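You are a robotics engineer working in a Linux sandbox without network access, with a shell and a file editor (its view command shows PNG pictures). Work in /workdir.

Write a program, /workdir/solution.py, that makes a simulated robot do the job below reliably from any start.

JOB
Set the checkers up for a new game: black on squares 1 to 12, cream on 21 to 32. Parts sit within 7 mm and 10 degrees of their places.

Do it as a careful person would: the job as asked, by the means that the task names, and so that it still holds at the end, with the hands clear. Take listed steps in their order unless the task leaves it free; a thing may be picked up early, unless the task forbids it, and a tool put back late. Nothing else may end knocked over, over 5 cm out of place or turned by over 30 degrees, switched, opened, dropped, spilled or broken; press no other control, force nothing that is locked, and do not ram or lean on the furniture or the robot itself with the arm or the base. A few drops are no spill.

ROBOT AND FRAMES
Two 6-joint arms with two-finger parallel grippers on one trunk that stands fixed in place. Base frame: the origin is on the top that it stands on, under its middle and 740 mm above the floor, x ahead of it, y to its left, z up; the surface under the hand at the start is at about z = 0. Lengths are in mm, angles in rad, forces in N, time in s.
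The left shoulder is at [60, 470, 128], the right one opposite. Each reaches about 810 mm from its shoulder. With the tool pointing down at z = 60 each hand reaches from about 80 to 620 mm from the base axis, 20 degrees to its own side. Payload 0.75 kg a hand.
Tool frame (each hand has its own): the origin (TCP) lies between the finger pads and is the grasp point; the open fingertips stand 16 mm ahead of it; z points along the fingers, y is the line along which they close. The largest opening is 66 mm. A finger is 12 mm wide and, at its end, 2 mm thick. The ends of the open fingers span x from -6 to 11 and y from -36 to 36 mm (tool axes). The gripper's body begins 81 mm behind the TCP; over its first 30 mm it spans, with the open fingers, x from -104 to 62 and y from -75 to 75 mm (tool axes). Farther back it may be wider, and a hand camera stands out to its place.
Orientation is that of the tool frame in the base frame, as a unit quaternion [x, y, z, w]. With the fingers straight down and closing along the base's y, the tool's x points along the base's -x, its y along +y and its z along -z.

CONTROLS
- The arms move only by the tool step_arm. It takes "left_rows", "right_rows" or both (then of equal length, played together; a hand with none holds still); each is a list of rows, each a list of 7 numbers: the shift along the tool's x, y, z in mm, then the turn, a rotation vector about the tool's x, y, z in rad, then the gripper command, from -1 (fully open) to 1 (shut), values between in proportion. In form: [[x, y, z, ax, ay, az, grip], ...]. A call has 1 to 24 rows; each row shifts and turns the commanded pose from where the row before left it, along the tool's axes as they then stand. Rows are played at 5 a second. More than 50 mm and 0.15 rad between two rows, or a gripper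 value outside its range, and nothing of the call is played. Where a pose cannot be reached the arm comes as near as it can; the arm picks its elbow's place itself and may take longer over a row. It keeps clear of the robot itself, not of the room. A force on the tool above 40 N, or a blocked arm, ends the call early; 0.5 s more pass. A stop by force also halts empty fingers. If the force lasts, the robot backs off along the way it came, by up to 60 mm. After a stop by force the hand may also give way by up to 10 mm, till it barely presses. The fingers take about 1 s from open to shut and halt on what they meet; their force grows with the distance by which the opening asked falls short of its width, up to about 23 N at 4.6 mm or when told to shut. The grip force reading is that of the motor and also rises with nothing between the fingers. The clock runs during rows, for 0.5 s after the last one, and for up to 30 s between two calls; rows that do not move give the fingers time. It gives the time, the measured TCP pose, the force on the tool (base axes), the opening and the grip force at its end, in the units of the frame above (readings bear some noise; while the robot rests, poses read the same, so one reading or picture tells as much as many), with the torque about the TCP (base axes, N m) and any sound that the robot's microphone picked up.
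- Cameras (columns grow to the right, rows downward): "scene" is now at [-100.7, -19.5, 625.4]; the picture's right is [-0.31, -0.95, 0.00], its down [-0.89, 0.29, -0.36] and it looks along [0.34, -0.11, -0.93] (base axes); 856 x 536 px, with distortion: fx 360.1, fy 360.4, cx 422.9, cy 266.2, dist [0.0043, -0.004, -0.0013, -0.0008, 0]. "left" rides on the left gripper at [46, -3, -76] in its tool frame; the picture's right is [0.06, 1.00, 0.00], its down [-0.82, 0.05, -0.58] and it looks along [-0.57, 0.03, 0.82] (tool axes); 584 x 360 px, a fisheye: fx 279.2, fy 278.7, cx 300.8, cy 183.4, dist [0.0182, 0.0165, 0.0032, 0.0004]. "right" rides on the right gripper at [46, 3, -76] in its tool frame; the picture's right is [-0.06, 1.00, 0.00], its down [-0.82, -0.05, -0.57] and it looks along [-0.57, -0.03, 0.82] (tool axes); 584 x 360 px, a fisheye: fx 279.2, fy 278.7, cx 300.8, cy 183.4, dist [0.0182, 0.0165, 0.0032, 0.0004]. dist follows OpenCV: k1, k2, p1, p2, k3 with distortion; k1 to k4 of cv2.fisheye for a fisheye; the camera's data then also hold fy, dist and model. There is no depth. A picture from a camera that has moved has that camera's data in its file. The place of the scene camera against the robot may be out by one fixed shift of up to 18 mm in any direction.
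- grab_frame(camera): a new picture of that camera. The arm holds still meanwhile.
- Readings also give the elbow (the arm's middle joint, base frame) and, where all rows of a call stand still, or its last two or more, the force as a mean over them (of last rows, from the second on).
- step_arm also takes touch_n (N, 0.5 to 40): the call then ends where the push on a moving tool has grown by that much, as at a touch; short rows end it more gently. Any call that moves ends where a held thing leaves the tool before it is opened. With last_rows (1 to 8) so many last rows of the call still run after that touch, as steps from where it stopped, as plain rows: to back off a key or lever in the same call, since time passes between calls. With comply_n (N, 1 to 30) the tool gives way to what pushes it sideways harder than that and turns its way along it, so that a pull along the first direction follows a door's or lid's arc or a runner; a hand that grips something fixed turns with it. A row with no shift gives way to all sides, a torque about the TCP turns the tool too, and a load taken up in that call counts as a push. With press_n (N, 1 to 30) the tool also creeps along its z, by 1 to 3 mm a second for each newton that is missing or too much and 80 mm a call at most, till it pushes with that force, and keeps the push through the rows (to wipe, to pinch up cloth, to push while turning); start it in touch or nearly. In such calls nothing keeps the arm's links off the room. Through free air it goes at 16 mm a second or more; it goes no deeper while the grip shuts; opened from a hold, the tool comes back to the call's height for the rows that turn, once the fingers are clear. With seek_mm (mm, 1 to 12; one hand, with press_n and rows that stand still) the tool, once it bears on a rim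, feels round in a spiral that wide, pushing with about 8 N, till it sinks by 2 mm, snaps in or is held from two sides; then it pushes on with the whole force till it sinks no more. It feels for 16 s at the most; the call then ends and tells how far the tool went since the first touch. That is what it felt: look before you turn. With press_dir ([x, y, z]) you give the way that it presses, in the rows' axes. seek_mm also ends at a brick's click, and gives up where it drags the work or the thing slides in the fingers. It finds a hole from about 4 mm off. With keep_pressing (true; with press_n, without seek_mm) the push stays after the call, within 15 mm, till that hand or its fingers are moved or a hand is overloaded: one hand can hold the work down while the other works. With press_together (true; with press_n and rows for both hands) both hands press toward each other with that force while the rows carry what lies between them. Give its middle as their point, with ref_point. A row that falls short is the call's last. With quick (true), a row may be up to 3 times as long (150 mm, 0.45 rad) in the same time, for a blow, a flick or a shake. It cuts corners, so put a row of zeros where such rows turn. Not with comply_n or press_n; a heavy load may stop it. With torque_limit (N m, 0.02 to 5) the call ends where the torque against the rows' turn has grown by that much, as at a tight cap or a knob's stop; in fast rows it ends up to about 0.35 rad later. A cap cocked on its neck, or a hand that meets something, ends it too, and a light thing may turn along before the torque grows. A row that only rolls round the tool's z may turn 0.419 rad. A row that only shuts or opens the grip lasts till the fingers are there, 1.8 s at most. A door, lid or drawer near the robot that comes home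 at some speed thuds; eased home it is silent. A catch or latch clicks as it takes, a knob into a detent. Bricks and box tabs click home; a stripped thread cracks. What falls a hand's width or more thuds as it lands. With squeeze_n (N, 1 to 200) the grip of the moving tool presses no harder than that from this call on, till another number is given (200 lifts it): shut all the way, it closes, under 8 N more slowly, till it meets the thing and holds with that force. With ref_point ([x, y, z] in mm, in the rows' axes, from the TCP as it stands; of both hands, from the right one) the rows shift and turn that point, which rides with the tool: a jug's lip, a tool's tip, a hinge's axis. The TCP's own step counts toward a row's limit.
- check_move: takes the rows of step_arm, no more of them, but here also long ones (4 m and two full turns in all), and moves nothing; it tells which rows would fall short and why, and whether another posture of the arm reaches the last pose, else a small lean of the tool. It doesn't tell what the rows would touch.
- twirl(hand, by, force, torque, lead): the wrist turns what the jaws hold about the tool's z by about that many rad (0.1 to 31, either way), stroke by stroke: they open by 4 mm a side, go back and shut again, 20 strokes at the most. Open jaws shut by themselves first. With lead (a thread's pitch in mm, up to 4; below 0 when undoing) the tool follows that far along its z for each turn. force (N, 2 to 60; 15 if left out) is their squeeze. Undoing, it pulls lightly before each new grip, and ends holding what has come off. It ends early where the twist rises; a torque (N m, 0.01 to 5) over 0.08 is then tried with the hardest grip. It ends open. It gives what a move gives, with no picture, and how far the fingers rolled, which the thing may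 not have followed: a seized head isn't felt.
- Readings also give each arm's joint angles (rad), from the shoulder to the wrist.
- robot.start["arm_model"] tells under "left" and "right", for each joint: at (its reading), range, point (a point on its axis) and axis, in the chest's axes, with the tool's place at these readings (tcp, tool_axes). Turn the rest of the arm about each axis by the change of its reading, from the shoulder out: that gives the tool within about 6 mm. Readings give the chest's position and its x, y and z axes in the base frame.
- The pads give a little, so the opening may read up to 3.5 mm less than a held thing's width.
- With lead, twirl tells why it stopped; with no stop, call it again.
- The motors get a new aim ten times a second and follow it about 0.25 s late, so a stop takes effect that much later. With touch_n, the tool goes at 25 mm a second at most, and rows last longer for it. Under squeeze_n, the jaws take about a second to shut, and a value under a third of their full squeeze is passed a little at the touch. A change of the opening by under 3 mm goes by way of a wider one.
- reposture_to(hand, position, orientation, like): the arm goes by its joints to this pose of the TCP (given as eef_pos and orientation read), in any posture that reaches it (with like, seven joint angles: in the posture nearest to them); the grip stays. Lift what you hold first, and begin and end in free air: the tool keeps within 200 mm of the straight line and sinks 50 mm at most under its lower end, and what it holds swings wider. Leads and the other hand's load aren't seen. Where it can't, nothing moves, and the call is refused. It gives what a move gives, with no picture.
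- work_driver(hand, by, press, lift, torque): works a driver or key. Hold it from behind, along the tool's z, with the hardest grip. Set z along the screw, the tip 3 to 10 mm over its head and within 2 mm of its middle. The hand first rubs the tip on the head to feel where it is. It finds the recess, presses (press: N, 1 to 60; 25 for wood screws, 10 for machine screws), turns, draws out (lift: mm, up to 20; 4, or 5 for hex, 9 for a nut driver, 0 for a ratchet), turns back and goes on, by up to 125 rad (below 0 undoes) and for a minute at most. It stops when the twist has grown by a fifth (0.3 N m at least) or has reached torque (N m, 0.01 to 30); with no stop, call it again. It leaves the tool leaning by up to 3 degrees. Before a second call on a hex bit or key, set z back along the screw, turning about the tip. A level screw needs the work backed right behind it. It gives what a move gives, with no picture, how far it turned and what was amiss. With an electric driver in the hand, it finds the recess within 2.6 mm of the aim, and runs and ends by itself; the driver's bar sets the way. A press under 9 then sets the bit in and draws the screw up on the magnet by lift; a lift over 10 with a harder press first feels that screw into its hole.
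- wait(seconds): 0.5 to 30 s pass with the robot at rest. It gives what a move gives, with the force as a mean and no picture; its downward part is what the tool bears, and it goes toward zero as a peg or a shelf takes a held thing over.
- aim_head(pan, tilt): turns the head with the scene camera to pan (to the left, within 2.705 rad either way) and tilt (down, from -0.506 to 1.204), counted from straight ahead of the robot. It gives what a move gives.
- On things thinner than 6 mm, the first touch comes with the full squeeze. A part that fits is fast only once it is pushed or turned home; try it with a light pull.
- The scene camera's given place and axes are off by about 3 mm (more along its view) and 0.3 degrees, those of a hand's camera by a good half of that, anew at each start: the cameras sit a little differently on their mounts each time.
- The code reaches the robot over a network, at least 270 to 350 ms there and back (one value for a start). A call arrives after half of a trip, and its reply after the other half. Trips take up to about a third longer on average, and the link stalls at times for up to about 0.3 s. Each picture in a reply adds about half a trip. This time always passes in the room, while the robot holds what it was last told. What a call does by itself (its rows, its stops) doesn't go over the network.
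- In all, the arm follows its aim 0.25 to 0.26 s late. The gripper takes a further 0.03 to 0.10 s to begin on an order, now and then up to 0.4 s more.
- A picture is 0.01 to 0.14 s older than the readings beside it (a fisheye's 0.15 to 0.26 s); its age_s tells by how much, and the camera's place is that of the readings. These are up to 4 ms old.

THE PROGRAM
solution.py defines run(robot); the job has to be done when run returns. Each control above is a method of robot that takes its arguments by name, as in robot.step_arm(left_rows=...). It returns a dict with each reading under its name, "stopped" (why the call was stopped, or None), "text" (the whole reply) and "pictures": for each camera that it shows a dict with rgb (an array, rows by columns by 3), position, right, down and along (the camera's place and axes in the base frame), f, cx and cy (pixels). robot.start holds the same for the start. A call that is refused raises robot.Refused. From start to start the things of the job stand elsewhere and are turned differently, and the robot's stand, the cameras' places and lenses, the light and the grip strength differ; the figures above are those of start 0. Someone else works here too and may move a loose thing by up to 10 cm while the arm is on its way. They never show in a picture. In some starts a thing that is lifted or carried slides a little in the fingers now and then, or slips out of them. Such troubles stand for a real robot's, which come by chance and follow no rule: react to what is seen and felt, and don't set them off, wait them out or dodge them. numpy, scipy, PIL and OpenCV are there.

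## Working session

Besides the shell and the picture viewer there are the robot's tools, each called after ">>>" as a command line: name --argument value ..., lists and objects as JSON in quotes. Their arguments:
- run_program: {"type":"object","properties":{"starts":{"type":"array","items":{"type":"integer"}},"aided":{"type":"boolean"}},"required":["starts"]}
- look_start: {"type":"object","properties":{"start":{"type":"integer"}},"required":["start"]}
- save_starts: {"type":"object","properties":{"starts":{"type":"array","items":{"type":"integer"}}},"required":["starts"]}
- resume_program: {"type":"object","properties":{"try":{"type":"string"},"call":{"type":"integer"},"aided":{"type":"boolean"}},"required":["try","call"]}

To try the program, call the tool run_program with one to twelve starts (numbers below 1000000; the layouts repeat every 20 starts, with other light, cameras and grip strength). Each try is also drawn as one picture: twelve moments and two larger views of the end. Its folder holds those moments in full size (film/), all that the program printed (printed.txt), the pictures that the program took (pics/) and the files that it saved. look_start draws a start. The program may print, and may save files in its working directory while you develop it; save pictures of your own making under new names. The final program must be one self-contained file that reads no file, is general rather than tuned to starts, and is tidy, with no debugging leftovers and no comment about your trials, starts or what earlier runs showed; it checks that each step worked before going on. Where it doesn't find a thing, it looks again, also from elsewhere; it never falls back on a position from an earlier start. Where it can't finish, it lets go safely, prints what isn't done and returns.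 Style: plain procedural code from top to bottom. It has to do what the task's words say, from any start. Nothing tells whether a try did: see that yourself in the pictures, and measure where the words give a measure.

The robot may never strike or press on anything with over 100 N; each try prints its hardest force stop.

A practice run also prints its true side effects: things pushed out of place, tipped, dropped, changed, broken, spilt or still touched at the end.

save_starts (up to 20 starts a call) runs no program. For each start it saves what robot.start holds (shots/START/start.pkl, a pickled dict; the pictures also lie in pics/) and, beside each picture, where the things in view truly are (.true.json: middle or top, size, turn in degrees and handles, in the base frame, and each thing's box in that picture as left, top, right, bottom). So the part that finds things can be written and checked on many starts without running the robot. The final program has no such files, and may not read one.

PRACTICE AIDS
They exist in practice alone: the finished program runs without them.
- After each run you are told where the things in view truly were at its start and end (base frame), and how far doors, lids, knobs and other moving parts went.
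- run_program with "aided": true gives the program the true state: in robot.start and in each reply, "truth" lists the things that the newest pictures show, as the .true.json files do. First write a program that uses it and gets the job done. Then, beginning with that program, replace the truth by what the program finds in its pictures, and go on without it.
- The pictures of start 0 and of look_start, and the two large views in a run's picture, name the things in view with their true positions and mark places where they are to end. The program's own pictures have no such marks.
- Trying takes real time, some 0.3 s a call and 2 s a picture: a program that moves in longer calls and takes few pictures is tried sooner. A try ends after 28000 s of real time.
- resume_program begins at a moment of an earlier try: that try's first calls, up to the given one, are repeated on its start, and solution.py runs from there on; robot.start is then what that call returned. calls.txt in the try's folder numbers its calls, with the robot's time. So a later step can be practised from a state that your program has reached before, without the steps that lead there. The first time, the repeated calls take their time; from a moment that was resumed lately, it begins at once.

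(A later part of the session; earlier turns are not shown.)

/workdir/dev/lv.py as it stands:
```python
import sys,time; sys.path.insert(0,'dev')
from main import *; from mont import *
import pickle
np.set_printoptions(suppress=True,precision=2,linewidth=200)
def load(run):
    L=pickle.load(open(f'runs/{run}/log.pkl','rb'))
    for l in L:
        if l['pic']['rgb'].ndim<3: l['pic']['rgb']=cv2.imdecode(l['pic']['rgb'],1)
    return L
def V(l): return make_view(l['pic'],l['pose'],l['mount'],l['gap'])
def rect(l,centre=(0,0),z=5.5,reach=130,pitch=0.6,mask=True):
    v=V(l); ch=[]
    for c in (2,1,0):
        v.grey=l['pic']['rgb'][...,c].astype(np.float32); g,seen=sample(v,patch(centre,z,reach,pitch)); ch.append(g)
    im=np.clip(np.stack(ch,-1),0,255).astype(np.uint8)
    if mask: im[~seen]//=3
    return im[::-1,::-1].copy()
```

```bash
cd /workdir && ls runs/050_start244 && head -c 1500 runs/050_start244/calls.txt && cat runs/050_start244/printed.txt && cat dev/t44.py && ls runs/050_start244/pics | tail -5
```

```text
calls.txt
film
film.png
pics
printed.txt
solution.py
1 1.1 s step_arm
2 2.8 s step_arm
3 4.1 s step_arm
4 5.6 s step_arm
5 5.9 s grab_frame
6 7.2 s check_move
7 10.2 s step_arm
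8 10.6 s grab_frame
9 11.2 s check_move
10 14.1 s step_arm
11 14.4 s grab_frame
12 15.1 s check_move
13 17.3 s step_arm
14 17.7 s grab_frame
15 18.4 s check_move
16 19.9 s step_arm
17 20.2 s grab_frame
18 20.9 s check_move
19 22.4 s step_arm
20 22.8 s grab_frame
21 23.5 s check_move
22 25.0 s step_arm
23 25.4 s grab_frame
24 26.1 s check_move
25 28.0 s step_arm
26 28.4 s grab_frame
27 29.0 s check_move
28 30.5 s step_arm
29 30.8 s grab_frame
30 31.5 s check_move
31 33.0 s step_arm
32 33.4 s grab_frame
33 34.1 s check_move
34 35.5 s step_arm
35 35.9 s grab_frame
36 44.3 s check_move
37 46.1 s step_arm
38 46.5 s grab_frame
39 48.8 s step_arm
40 50.2 s step_arm
41 51.7 s step_arm
42 53.0 s step_arm
43 53.4 s grab_frame
44 55.0 s step_arm
45 56.3 s step_arm
46 57.6 s step_arm
47 60.0 s step_arm
48 61.7 s step_arm
49 63.0 s step_arm
50 63.4 s check_move
51 64.7 s step_arm
52 65.0 s grab_frame
53 66.7 s step_arm
54 68.4 s step_arm
55 69.8 s step_arm
56 71.1 s step_arm
57 72.4 s step_arm
58 72.7 s grab_frame
59 74.4 s step_arm
60 75.7 s step_arm
61 77.1 s step_arm
62 78.8 s step_arm
63 80.1 s step_arm
64 80.5 s grab_frame
65 81.3 s check_move
66 82.7 s step_arm
67 83.1 s grab_frame
68 85.3 s step_arm
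69 86.8 s step_arm
70 88.1 s step_arm
71 89.4 s step_arm
72 89.8 s grab_frame
73 91.4 s step_arm
74 92.7 s step_arm
75 95.7 s step_arm
76 97.4 s step_arm
77 98.7 sThe checkers are set up.
exec(open('dev/lv.py').read())
d='runs/%s/pics/'%sys.argv[1]
ims=[]
for n in sys.argv[2:]:
    im=cv2.imread(d+n+'_right.png'); cv2.putText(im,n,(5,18),0,0.6,(0,255,255),2); ims.append(im)
mont(ims,4,'pics/a.png',0.8,0.7)
491_right.png
494_right.json
494_right.png
497_right.json
497_right.png
```

```bash
cd /workdir && cat > dev/seq.py <<'EOF'
import sys,json,glob,os
for t in sys.argv[1:]:
    d='runs/%s/'%t
    out=[]
    for f in sorted(glob.glob(d+'pics/*.json')):
        b=os.path.basename(f)
        if 'true' in b: continue
        j=json.load(open(f))
        n,c=b[:-5].split('_')
        if c=='scene': out.append('\n[%s scene]'%n); continue
        z=j['position'][2]
        if z>160: 
            out.append('^' if out and out[-1][-1]=='^' else ' %s^'%n)
        else: out.append(' %s%s(%d)'%(n,'L' if c=='left' else '',z))
    print(t,''.join(out)); print()
EOF
python dev/seq.py 050_start244 050_start245 050_start247 050_start248
```

```text
050_start244  000^^
[000 scene]
[006 scene] 009^^^^^^^^^^ 045(138) 051(116) 062(137) 069(116) 077(128) 080(139) 086(115) 096(139) 103(115)
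[112 scene] 115^^^^^^^^^ 146(141) 150(117) 162(142) 169(118) 177(134) 181(147) 186(120) 196(137) 204(117)
[210 scene] 213^^^^^^^^^ 242(141) 247(117) 257(135) 263(116) 271(132) 274(136) 279(117) 289(140) 296(117) 303(132) 306(142) 311(117) 322(138) 328(117) 335(135) 338(139) 343(117) 353(141) 359(116) 367(133) 370(145) 375(119) 385(136) 390(119) 398(135)
[402 scene] 405^^^^^^^^^ 433(144) 438(113) 442(98) 452(137) 459(116) 466(134)
[470 scene] 473^^^^^^^^^

050_start245  000^^
[000 scene]
[006 scene] 009^^^^^^^^^^ 045(143) 050(117) 063(140) 069(120) 076(133) 080(141) 086(119) 098(139) 105(120) 114(132) 117(140) 123(119) 133(142) 140(120) 148(133) 151(141) 156(120) 166(142) 174(120) 182(131) 185(142) 191(119) 202(140) 208(118) 216(133) 221(140) 225(121) 236(142) 245(120) 252(131) 255(134) 264(121) 274(137) 280(121) 288(133) 291(140) 296(120) 307(143) 313(119) 322(133) 325(141) 330(120) 340(141) 345(119) 353(136) 356(141) 361(119) 371(143) 377(120) 384(133)
[388 scene] 391^^^^^^^^^ 419(145) 424(115) 428(101) 438(142) 444(120) 452(136)
[455 scene] 458^^^^^^^^^

050_start247  000^^
[000 scene]
[006 scene] 009^^^^^^^^^^ 044(144) 050(120) 061(143) 068(119) 076(135)
[081 scene] 084^^^^^^^^^ 116(140) 122(119) 134(141) 141(120) 150(134) 153(142) 159(120) 170(141) 177(117)
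[184 scene] 187^^^^^^^^^ 217(144) 222(120) 233(143) 241(119) 248(136) 251(141) 256(119) 267(144) 273(120) 282(134) 285(141) 289(120) 300(144) 307(120) 315(136) 318(142) 323(119) 333(142) 339(120) 347(138) 350(145) 354(120) 364(143) 370(120) 377(137) 381(143) 385(120) 395(139) 402(120) 408(135) 411(143) 415(120) 426(142) 432(119) 440(140)
[443 scene] 446^^^^^^^^^ 474(144) 479(116) 483(102) 492(142) 499(121) 506(135)
[509 scene] 512^^^^^^^^^

050_start248  000^^
[000 scene]
[006 scene] 009^^^^^^^^^^ 043(154) 047(136) 053(118) 064(139) 071(118) 080(131) 083(139) 089(118) 099(139) 106(118) 115(131) 118(139) 124(117) 135(144) 141(120) 151(136) 156(137) 160(117) 172(140) 178(118) 186(127) 189(132) 196(117) 206(134) 212(117) 219(127) 222(136) 227(119) 236(143) 243(118) 252(133) 255(142) 259(119) 270(138) 277(118) 284(134) 287(138) 293(119) 302(141) 309(118) 316(133)
[319 scene] 322^^^^^^^^^ 350(142) 356(118) 365(141) 371(118) 379(134)
[382 scene] 385^^^^^^^^^ 413(145) 418(114) 424(99) 432(139) 438(118) 447(135)
[450 scene] 453^^^^^^^^^
```

```bash
cd /workdir && python dev/t44.py 050_start244 080 086 096 103 115 146 150 162 169 177 181 186 196 204 213 242 && cp pics/a.png pics/a244.png && python dev/t44.py 050_start247 044 050 061 068 076 084 116 122 134 141 150 153 159 170 177 187 && cp pics/a.png pics/a247.png
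```

```text
(no output)
```

View /workdir/pics/a244.png

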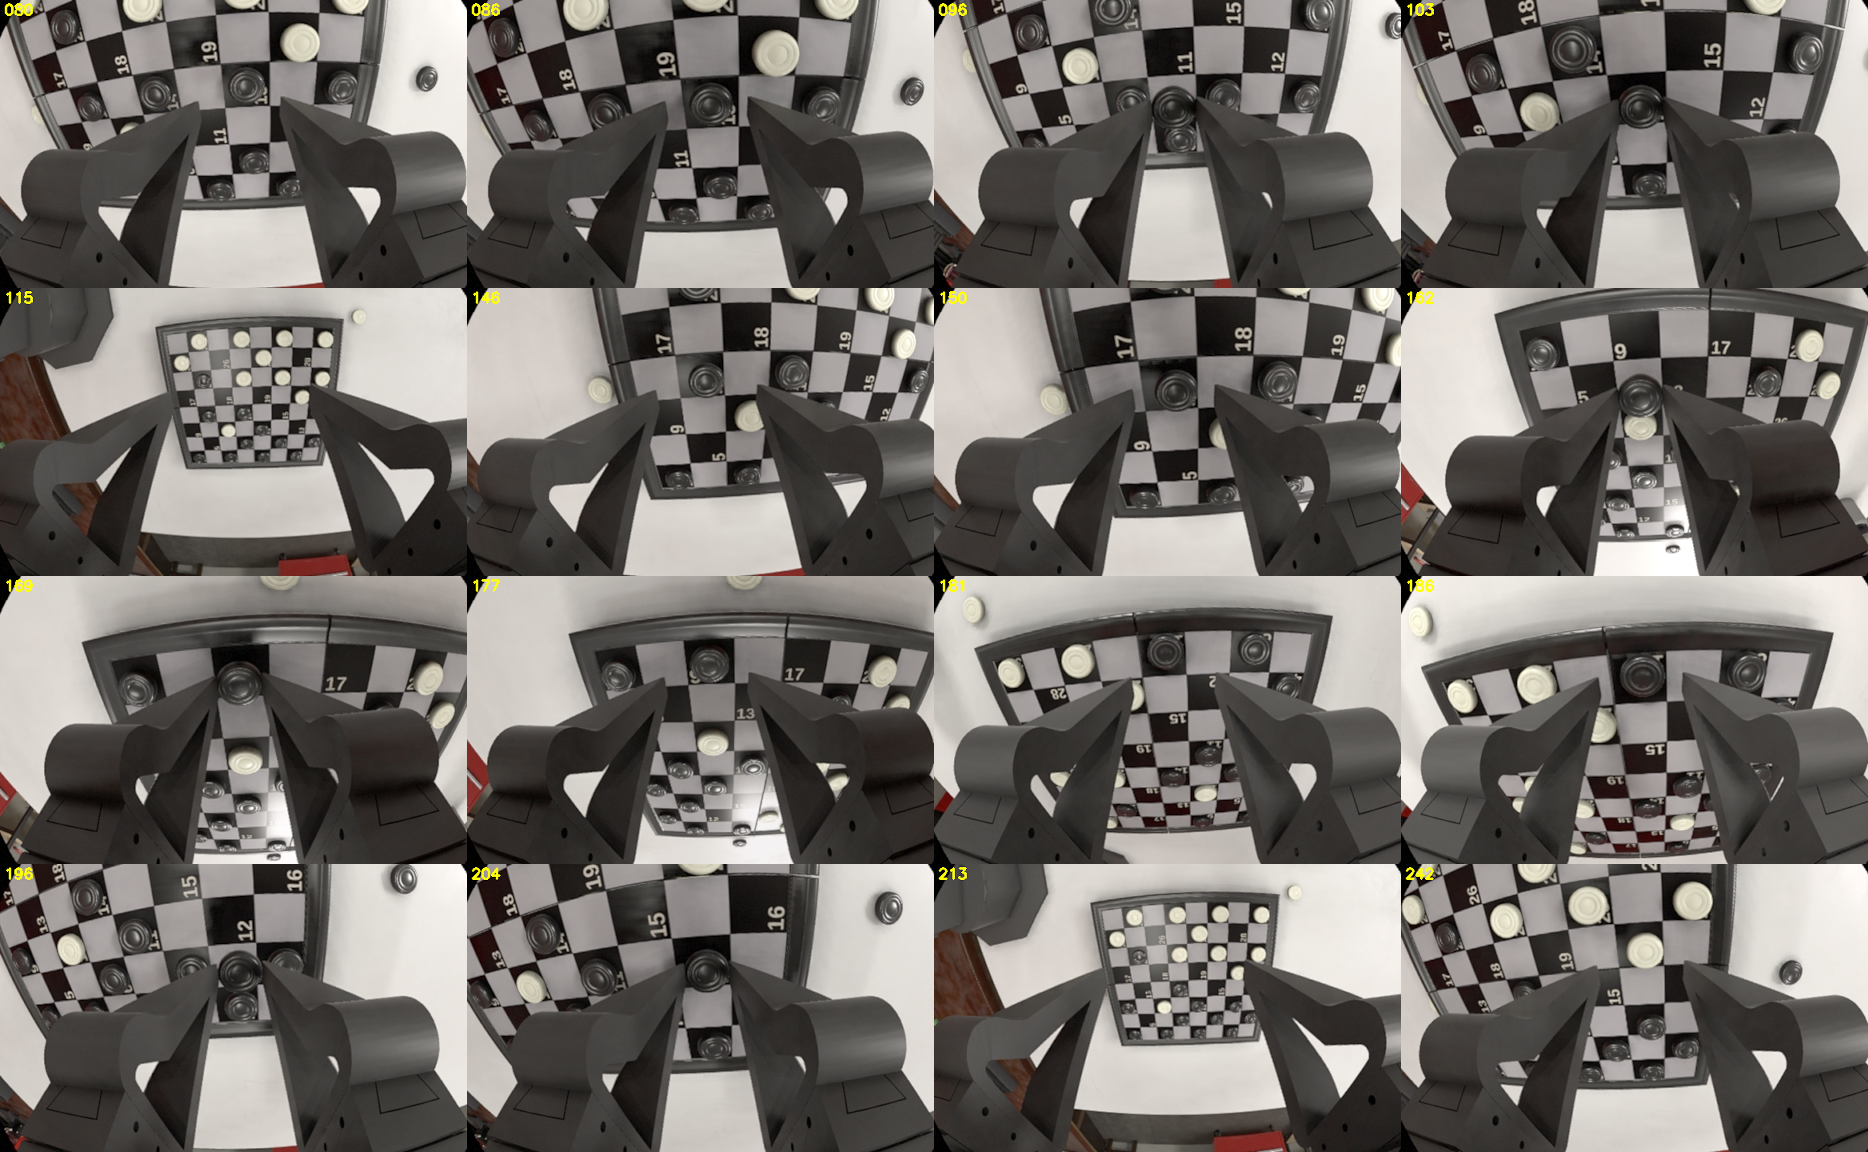

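View /workdir/pics/a247.png

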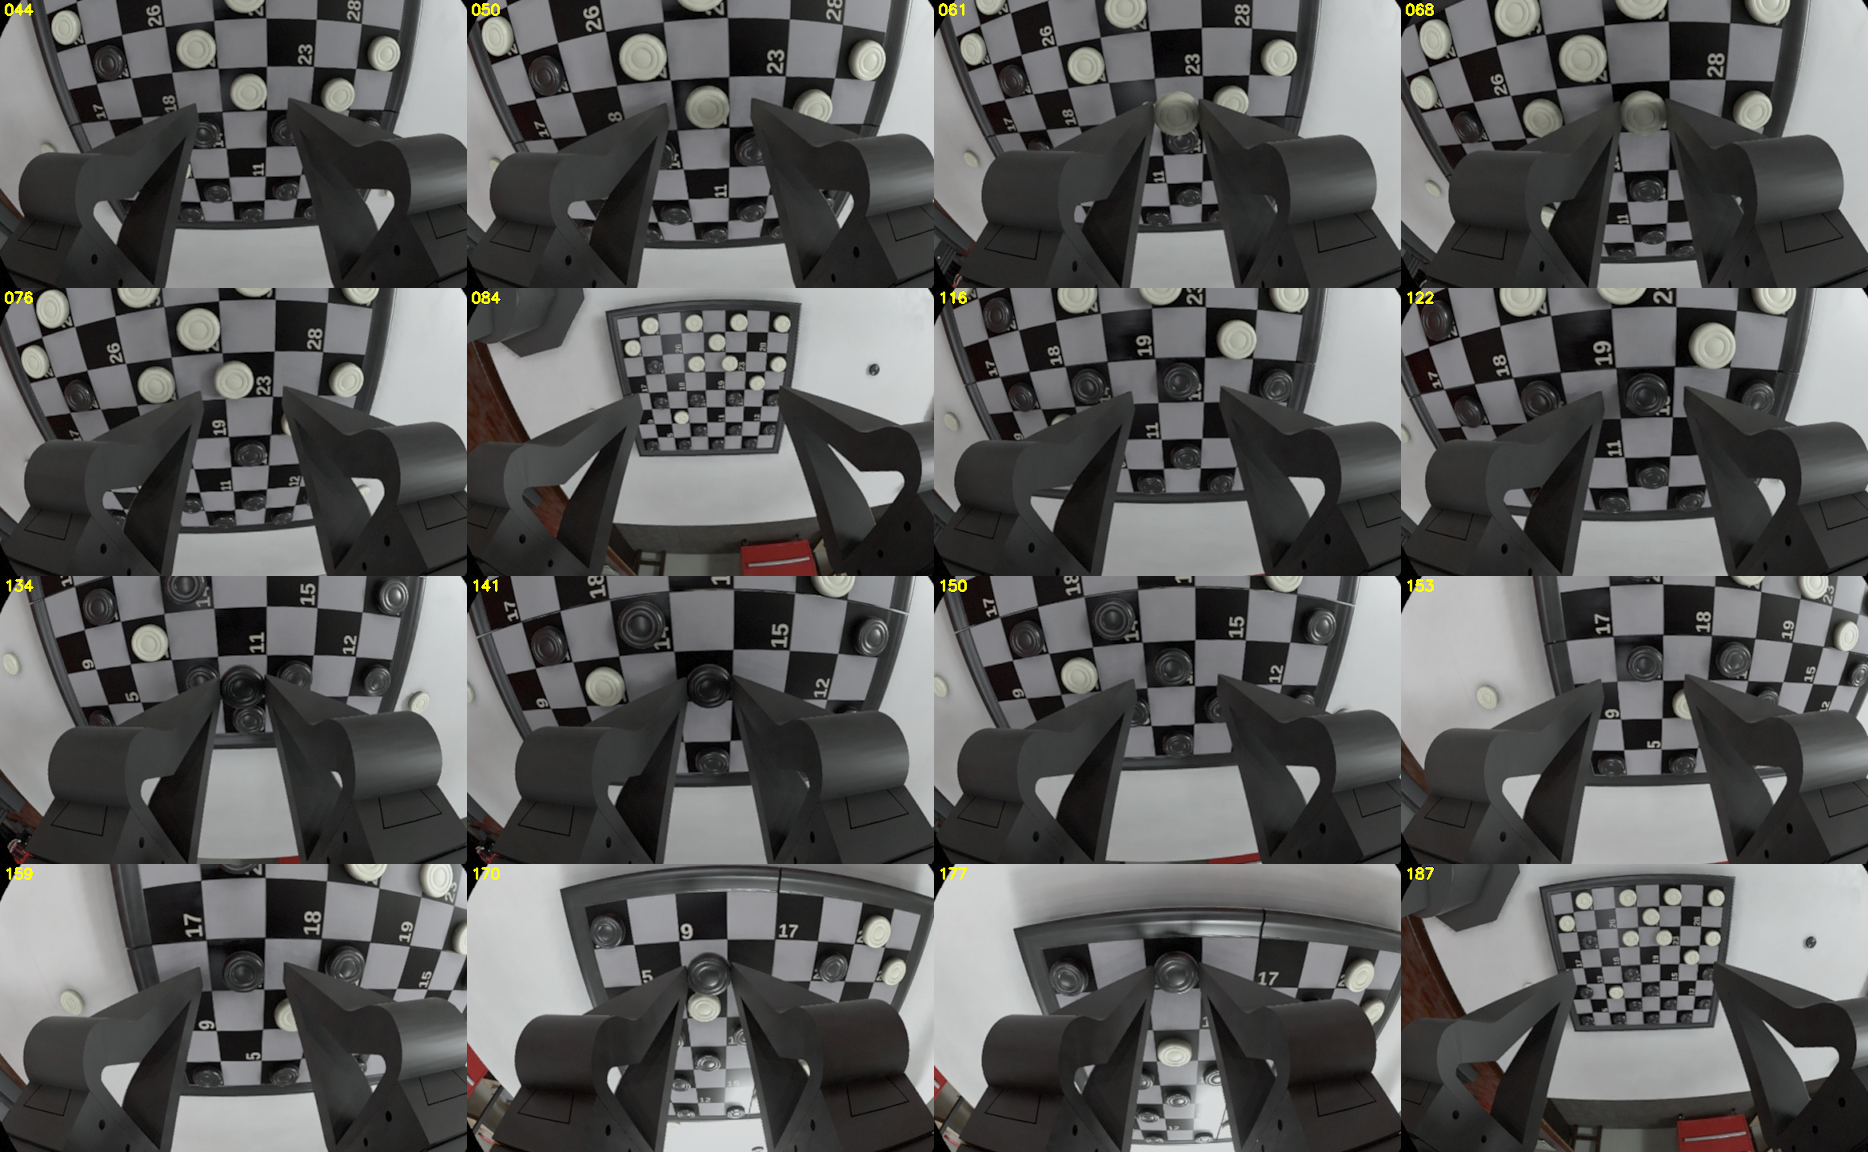

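```bash
cd /workdir && python dev/t44.py 050_start245 045 050 063 069 221 225 236 245 252 255 264 274 && cp pics/a.png pics/a245.png && python dev/t44.py 050_start248 043 047 053 284 287 293 302 309 316 322 350 356 && cp pics/a.png pics/a248.png; sed -n 96,108p runs/050_start244/calls.txt; echo; sed -n 190,202p runs/050_start244/calls.txt; echo; sed -n 166,178p runs/050_start247/calls.txt; ls runs/050_start244/film | head -20
```

```text
96 124.6 s grab_frame
97 125.5 s check_move
98 127.5 s step_arm
99 127.9 s grab_frame
100 128.6 s check_move
101 130.1 s step_arm
102 130.5 s grab_frame
103 131.2 s check_move
104 132.6 s step_arm
105 133.0 s grab_frame
106 133.6 s check_move
107 135.1 s step_arm
108 135.4 s grab_frame

190 252.8 s check_move
191 254.2 s step_arm
192 254.6 s grab_frame
193 255.2 s check_move
194 256.7 s step_arm
195 257.1 s grab_frame
196 257.7 s check_move
197 259.6 s step_arm
198 259.9 s grab_frame
199 260.6 s check_move
200 262.1 s step_arm
201 262.4 s grab_frame
202 263.1 s check_move

166 211.3 s grab_frame
167 212.0 s check_move
168 213.4 s step_arm
169 213.8 s grab_frame
170 214.4 s check_move
171 215.9 s step_arm
172 216.2 s grab_frame
173 216.9 s check_move
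174 218.8 s step_arm
175 219.1 s grab_frame
176 219.8 s check_move
177 221.2 s step_arm
178 221.6 s grab_frame
00_0s.png
01_29s.png
02_56s.png
03_92s.png
04_120s.png
05_164s.png
06_205s.png
07_292s.png
08_363s.png
09_477s.png
10_560s.png
11_604s.png
```

View /workdir/pics/a245.png

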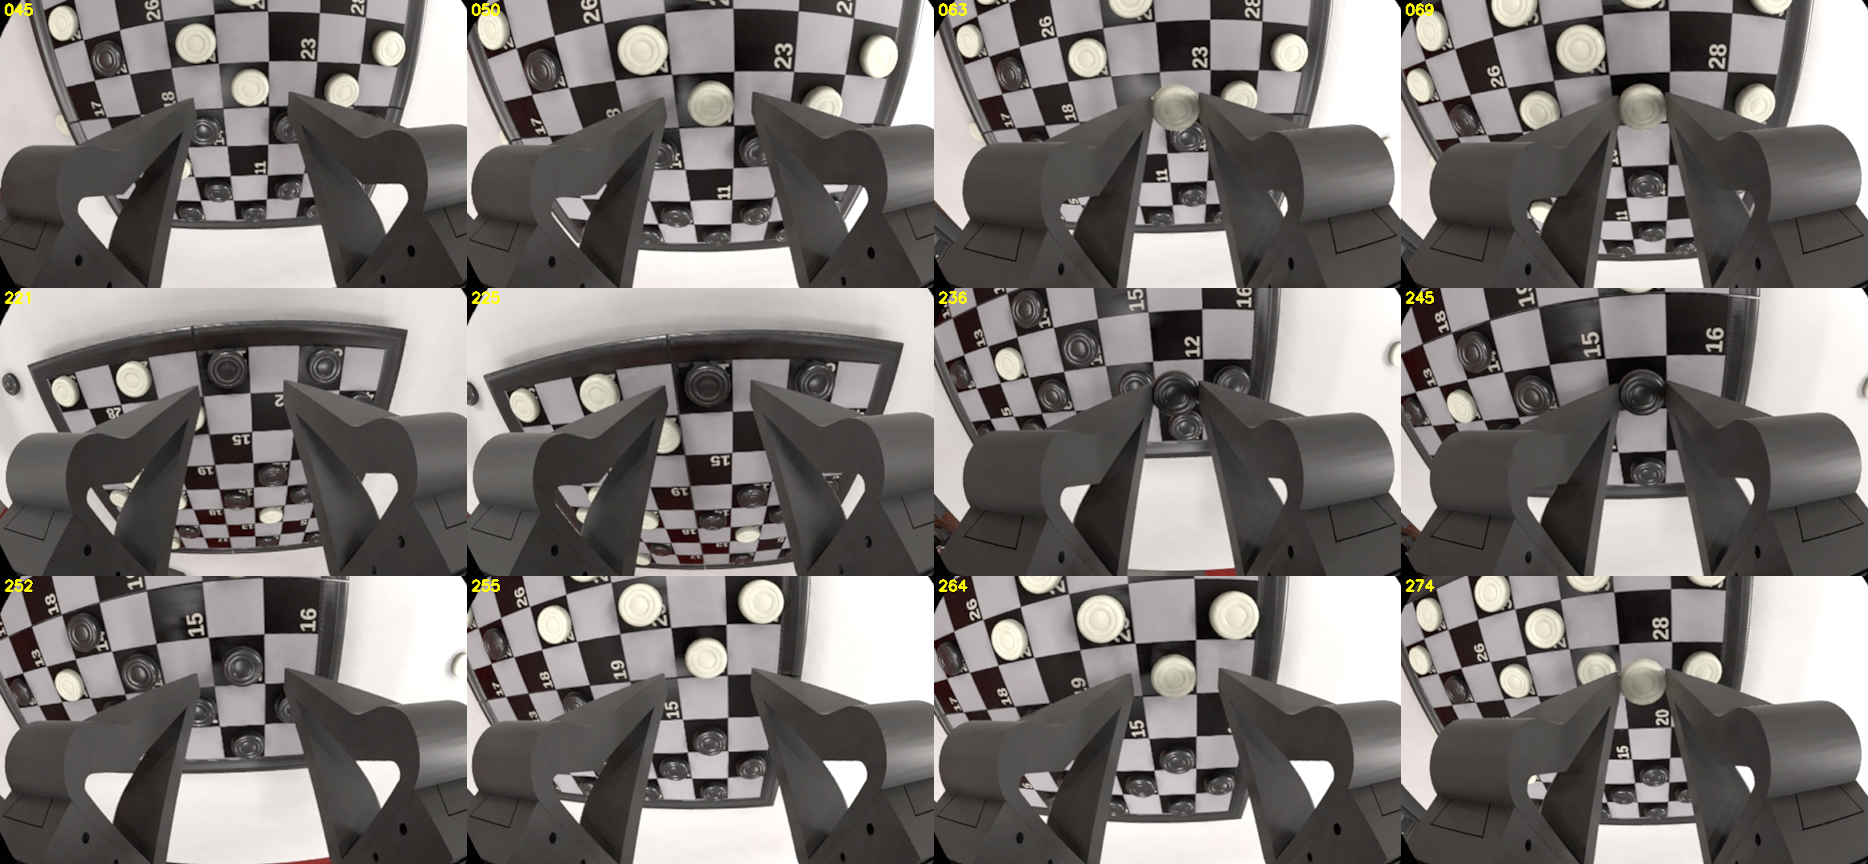

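View /workdir/pics/a248.png

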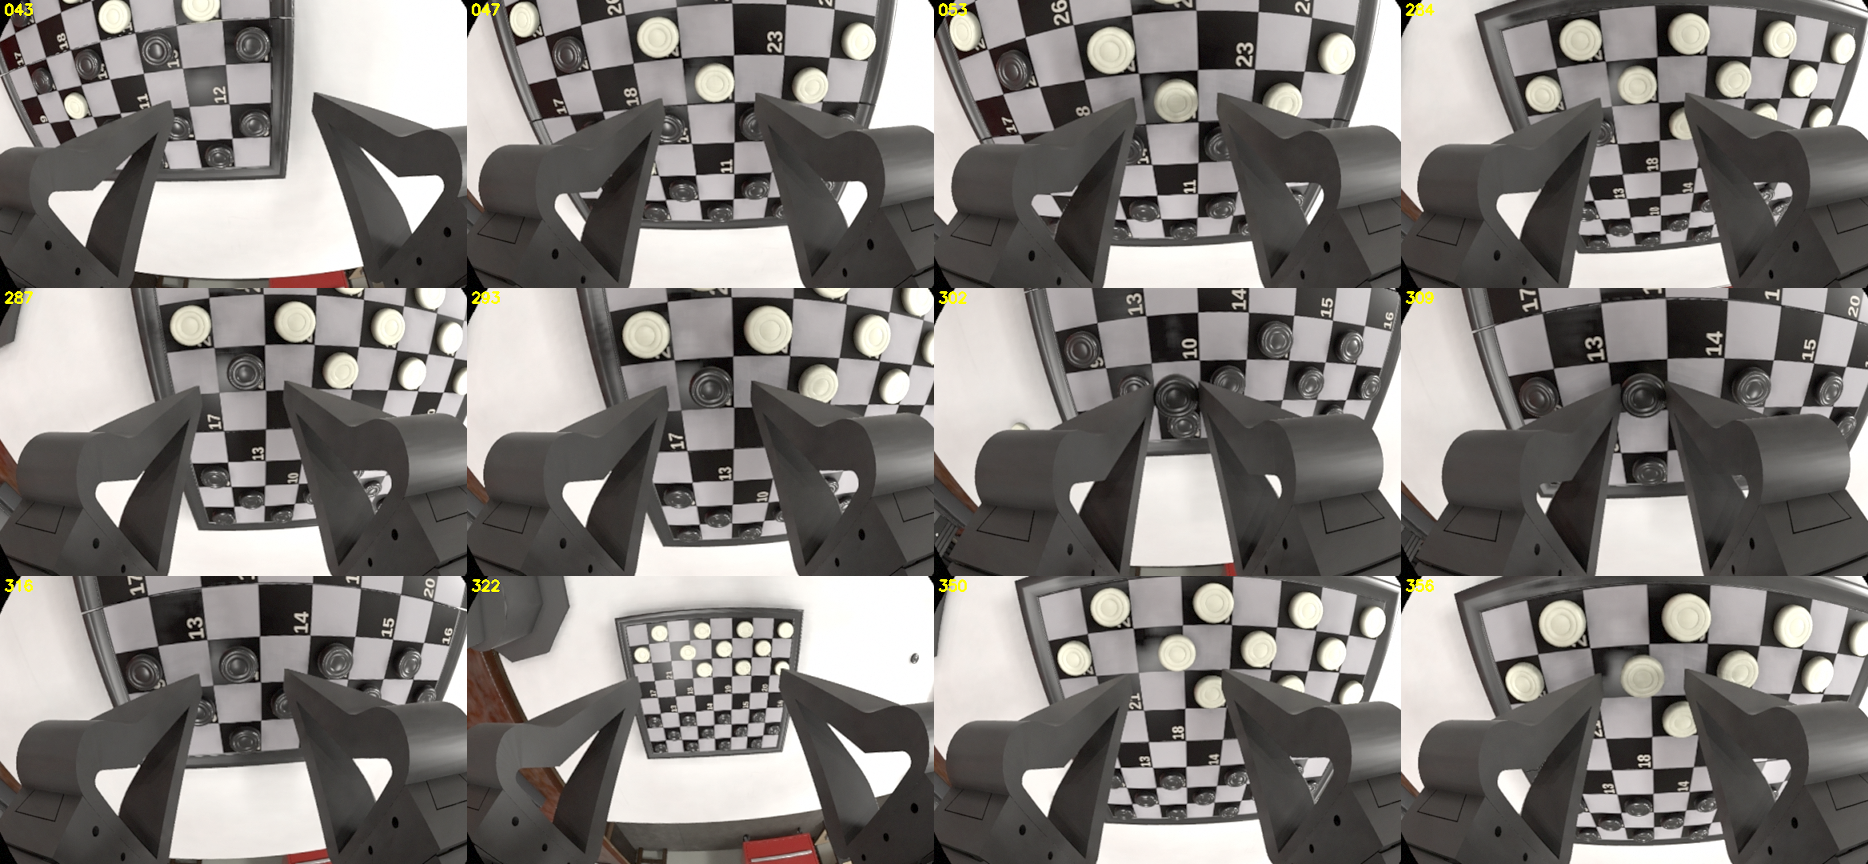

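```bash
cd /workdir && cat > dev/cmap.py <<'EOF'
import sys,glob,os
t=sys.argv[1]; d='runs/%s/'%t
pics=sorted(os.path.basename(f)[:-4] for f in glob.glob(d+'pics/*.png') if not os.path.basename(f).startswith('000'))
calls=[l.split() for l in open(d+'calls.txt')]
g=[c for c in calls if c[-1]=='grab_frame']
print(len(pics),len(g))
m={c[0]:p for c,p in zip(g,pics)}
for a in sys.argv[2:]:
    k=[i for i,c in enumerate(calls) if m.get(c[0],'').startswith(a)][0]
    for c in calls[k:k+11]: print(*c,m.get(c[0],''))
    print()
EOF
python dev/cmap.py 050_start244 103 204; python dev/cmap.py 050_start247 068 177
```

```text
100 100
86 108.7 s grab_frame 103_right
87 110.3 s step_arm 
88 111.4 s step_arm 
89 113.1 s step_arm 
90 114.4 s step_arm 
91 116.0 s step_arm 
92 119.3 s step_arm 
93 119.7 s grab_frame 112_scene
94 121.0 s check_move 
95 124.2 s step_arm 
96 124.6 s grab_frame 115_right

174 231.1 s grab_frame 204_right
175 233.0 s step_arm 
176 234.7 s step_arm 
177 236.0 s step_arm 
178 237.8 s step_arm 
179 241.4 s step_arm 
180 241.8 s grab_frame 210_scene
181 242.9 s check_move 
182 246.2 s step_arm 
183 246.5 s grab_frame 213_right
184 247.2 s check_move 

106 106
58 71.0 s grab_frame 068_right
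59 72.7 s step_arm 
60 73.9 s step_arm 
61 75.4 s step_arm 
62 77.0 s step_arm 
63 78.3 s step_arm 
64 78.7 s grab_frame 076_right
65 80.7 s step_arm 
66 82.1 s step_arm 
67 85.4 s step_arm 
68 85.7 s grab_frame 081_scene

151 190.9 s grab_frame 177_right
152 192.7 s step_arm 
153 194.4 s step_arm 
154 195.7 s step_arm 
155 197.5 s step_arm 
156 200.9 s step_arm 
157 201.3 s grab_frame 184_scene
158 202.4 s check_move 
159 205.5 s step_arm 
160 205.8 s grab_frame 187_right
161 206.5 s check_move 
```

```bash
cd /workdir && cat > solution.py <<'EOF'
def run(robot):
    print(robot.start["stopped"])
    print(robot.start["text"][:700])
EOF
```

```text
(no output)
```

>>> resume_program --try "050_start244" --call 88

```text
start 244: the program ran to its end; ended at 109 s after 0 calls; force stops 0; side effects: none; picture: runs/051_start244/film.png
truly, at the start (base frame, mm): checker middle [351.0, -262.0, 21.0], turned 4.0 degrees; checker middle [351.0, -206.0, 21.0], turned -68.0 degrees; checker middle [352.0, -151.0, 21.0], turned -33.0 degrees; checker middle [351.0, -95.0, 21.0], turned -170.0 degrees; checker middle [323.0, -178.0, 21.0], turned -28.0 degrees; checker middle [323.0, -123.0, 21.0], turned 18.0 degrees; checker middle [324.0, -68.0, 21.0], turned 91.0 degrees; checker middle [156.0, -234.0, 21.0], turned 104.0 degrees; checker middle [157.0, -178.0, 21.0], turned -132.0 degrees; checker middle [158.0, -123.0, 21.0], turned -86.0 degrees; checker middle [158.0, -68.0, 21.0], turned -5.0 degrees; checker middle [184.0, -262.0, 21.0], turned -61.0 degrees; checker middle [184.0, -151.0, 21.0], turned -107.0 degrees; checker middle [212.0, -178.0, 21.0], turned -17.0 degrees; checker middle [214.0, -68.0, 21.0], turned -79.0 degrees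; checker middle [270.0, -234.0, 21.0], turned -128.0 degrees
truly, at the end (base frame, mm): checker middle [349.0, -266.0, 21.0], turned 5.0 degrees; checker middle [348.0, -155.0, 21.0], turned -32.0 degrees; checker middle [347.0, -99.0, 21.0], turned -169.0 degrees; checker middle [320.0, -127.0, 21.0], turned 18.0 degrees; checker middle [319.0, -72.0, 21.0], turned 92.0 degrees; checker middle [154.0, -240.0, 21.0], turned 104.0 degrees; checker middle [154.0, -185.0, 21.0], turned -131.0 degrees; checker middle [154.0, -129.0, 21.0], turned -85.0 degrees; checker middle [153.0, -74.0, 21.0], turned -5.0 degrees; checker middle [182.0, -268.0, 21.0], turned -61.0 degrees; checker middle [180.0, -157.0, 21.0], turned -106.0 degrees; checker middle [209.0, -184.0, 21.0], turned -16.0 degrees; checker middle [210.0, -73.0, 21.0], turned -78.0 degrees; checker middle [268.0, -239.0, 21.0], turned -127.0 degrees; checker middle [264.0, -186.0, 21.0], turned -179.0 degrees; checker middle [210.0, -240.0, 21.0], turned 162.0 degrees
None
time: 108.8
left_eef_pos: [333.1, 430.7, 251.6]
left_orientation: [0.003, 1.0, 0.0, -0.001]
left_contact_force: [-0.1, 0.4, -0.1]
left_moment: [-0.02, 0.0, -0.02]
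left_finger_gap: 66.1
left_finger_force: 0.0
left_joint angles: [0.143, -0.271, 0.0, 1.782, 0.0, 1.634, 0.138]
left_elbow: [36.8, 473.1, 433.8]
right_eef_pos: [295.5, -145.9, 39.9]
right_orientation: [-0.001, 1.0, 0.009, 0.023]
right_contact_force: [-1.1, -1.7, 1.5]
right_moment: [0.02, 0.0, -0.01]
right_finger_gap: 0.0
right_finger_force: 15.3
right_joint angles: [0.956, 0.278, 0.0, 1.859, -0.031, 0.967, 0.97]
right_elbow: [139.5, -356.2, 398.0]
right joints allow a turn about the tool's z of: [2.094, -4.014]
chest position: [-0.3
```

```bash
cd /workdir && cp dev/main.py solution.py && cmp solution.py dev/main_v7.py && echo restored
```

```text
restored
```

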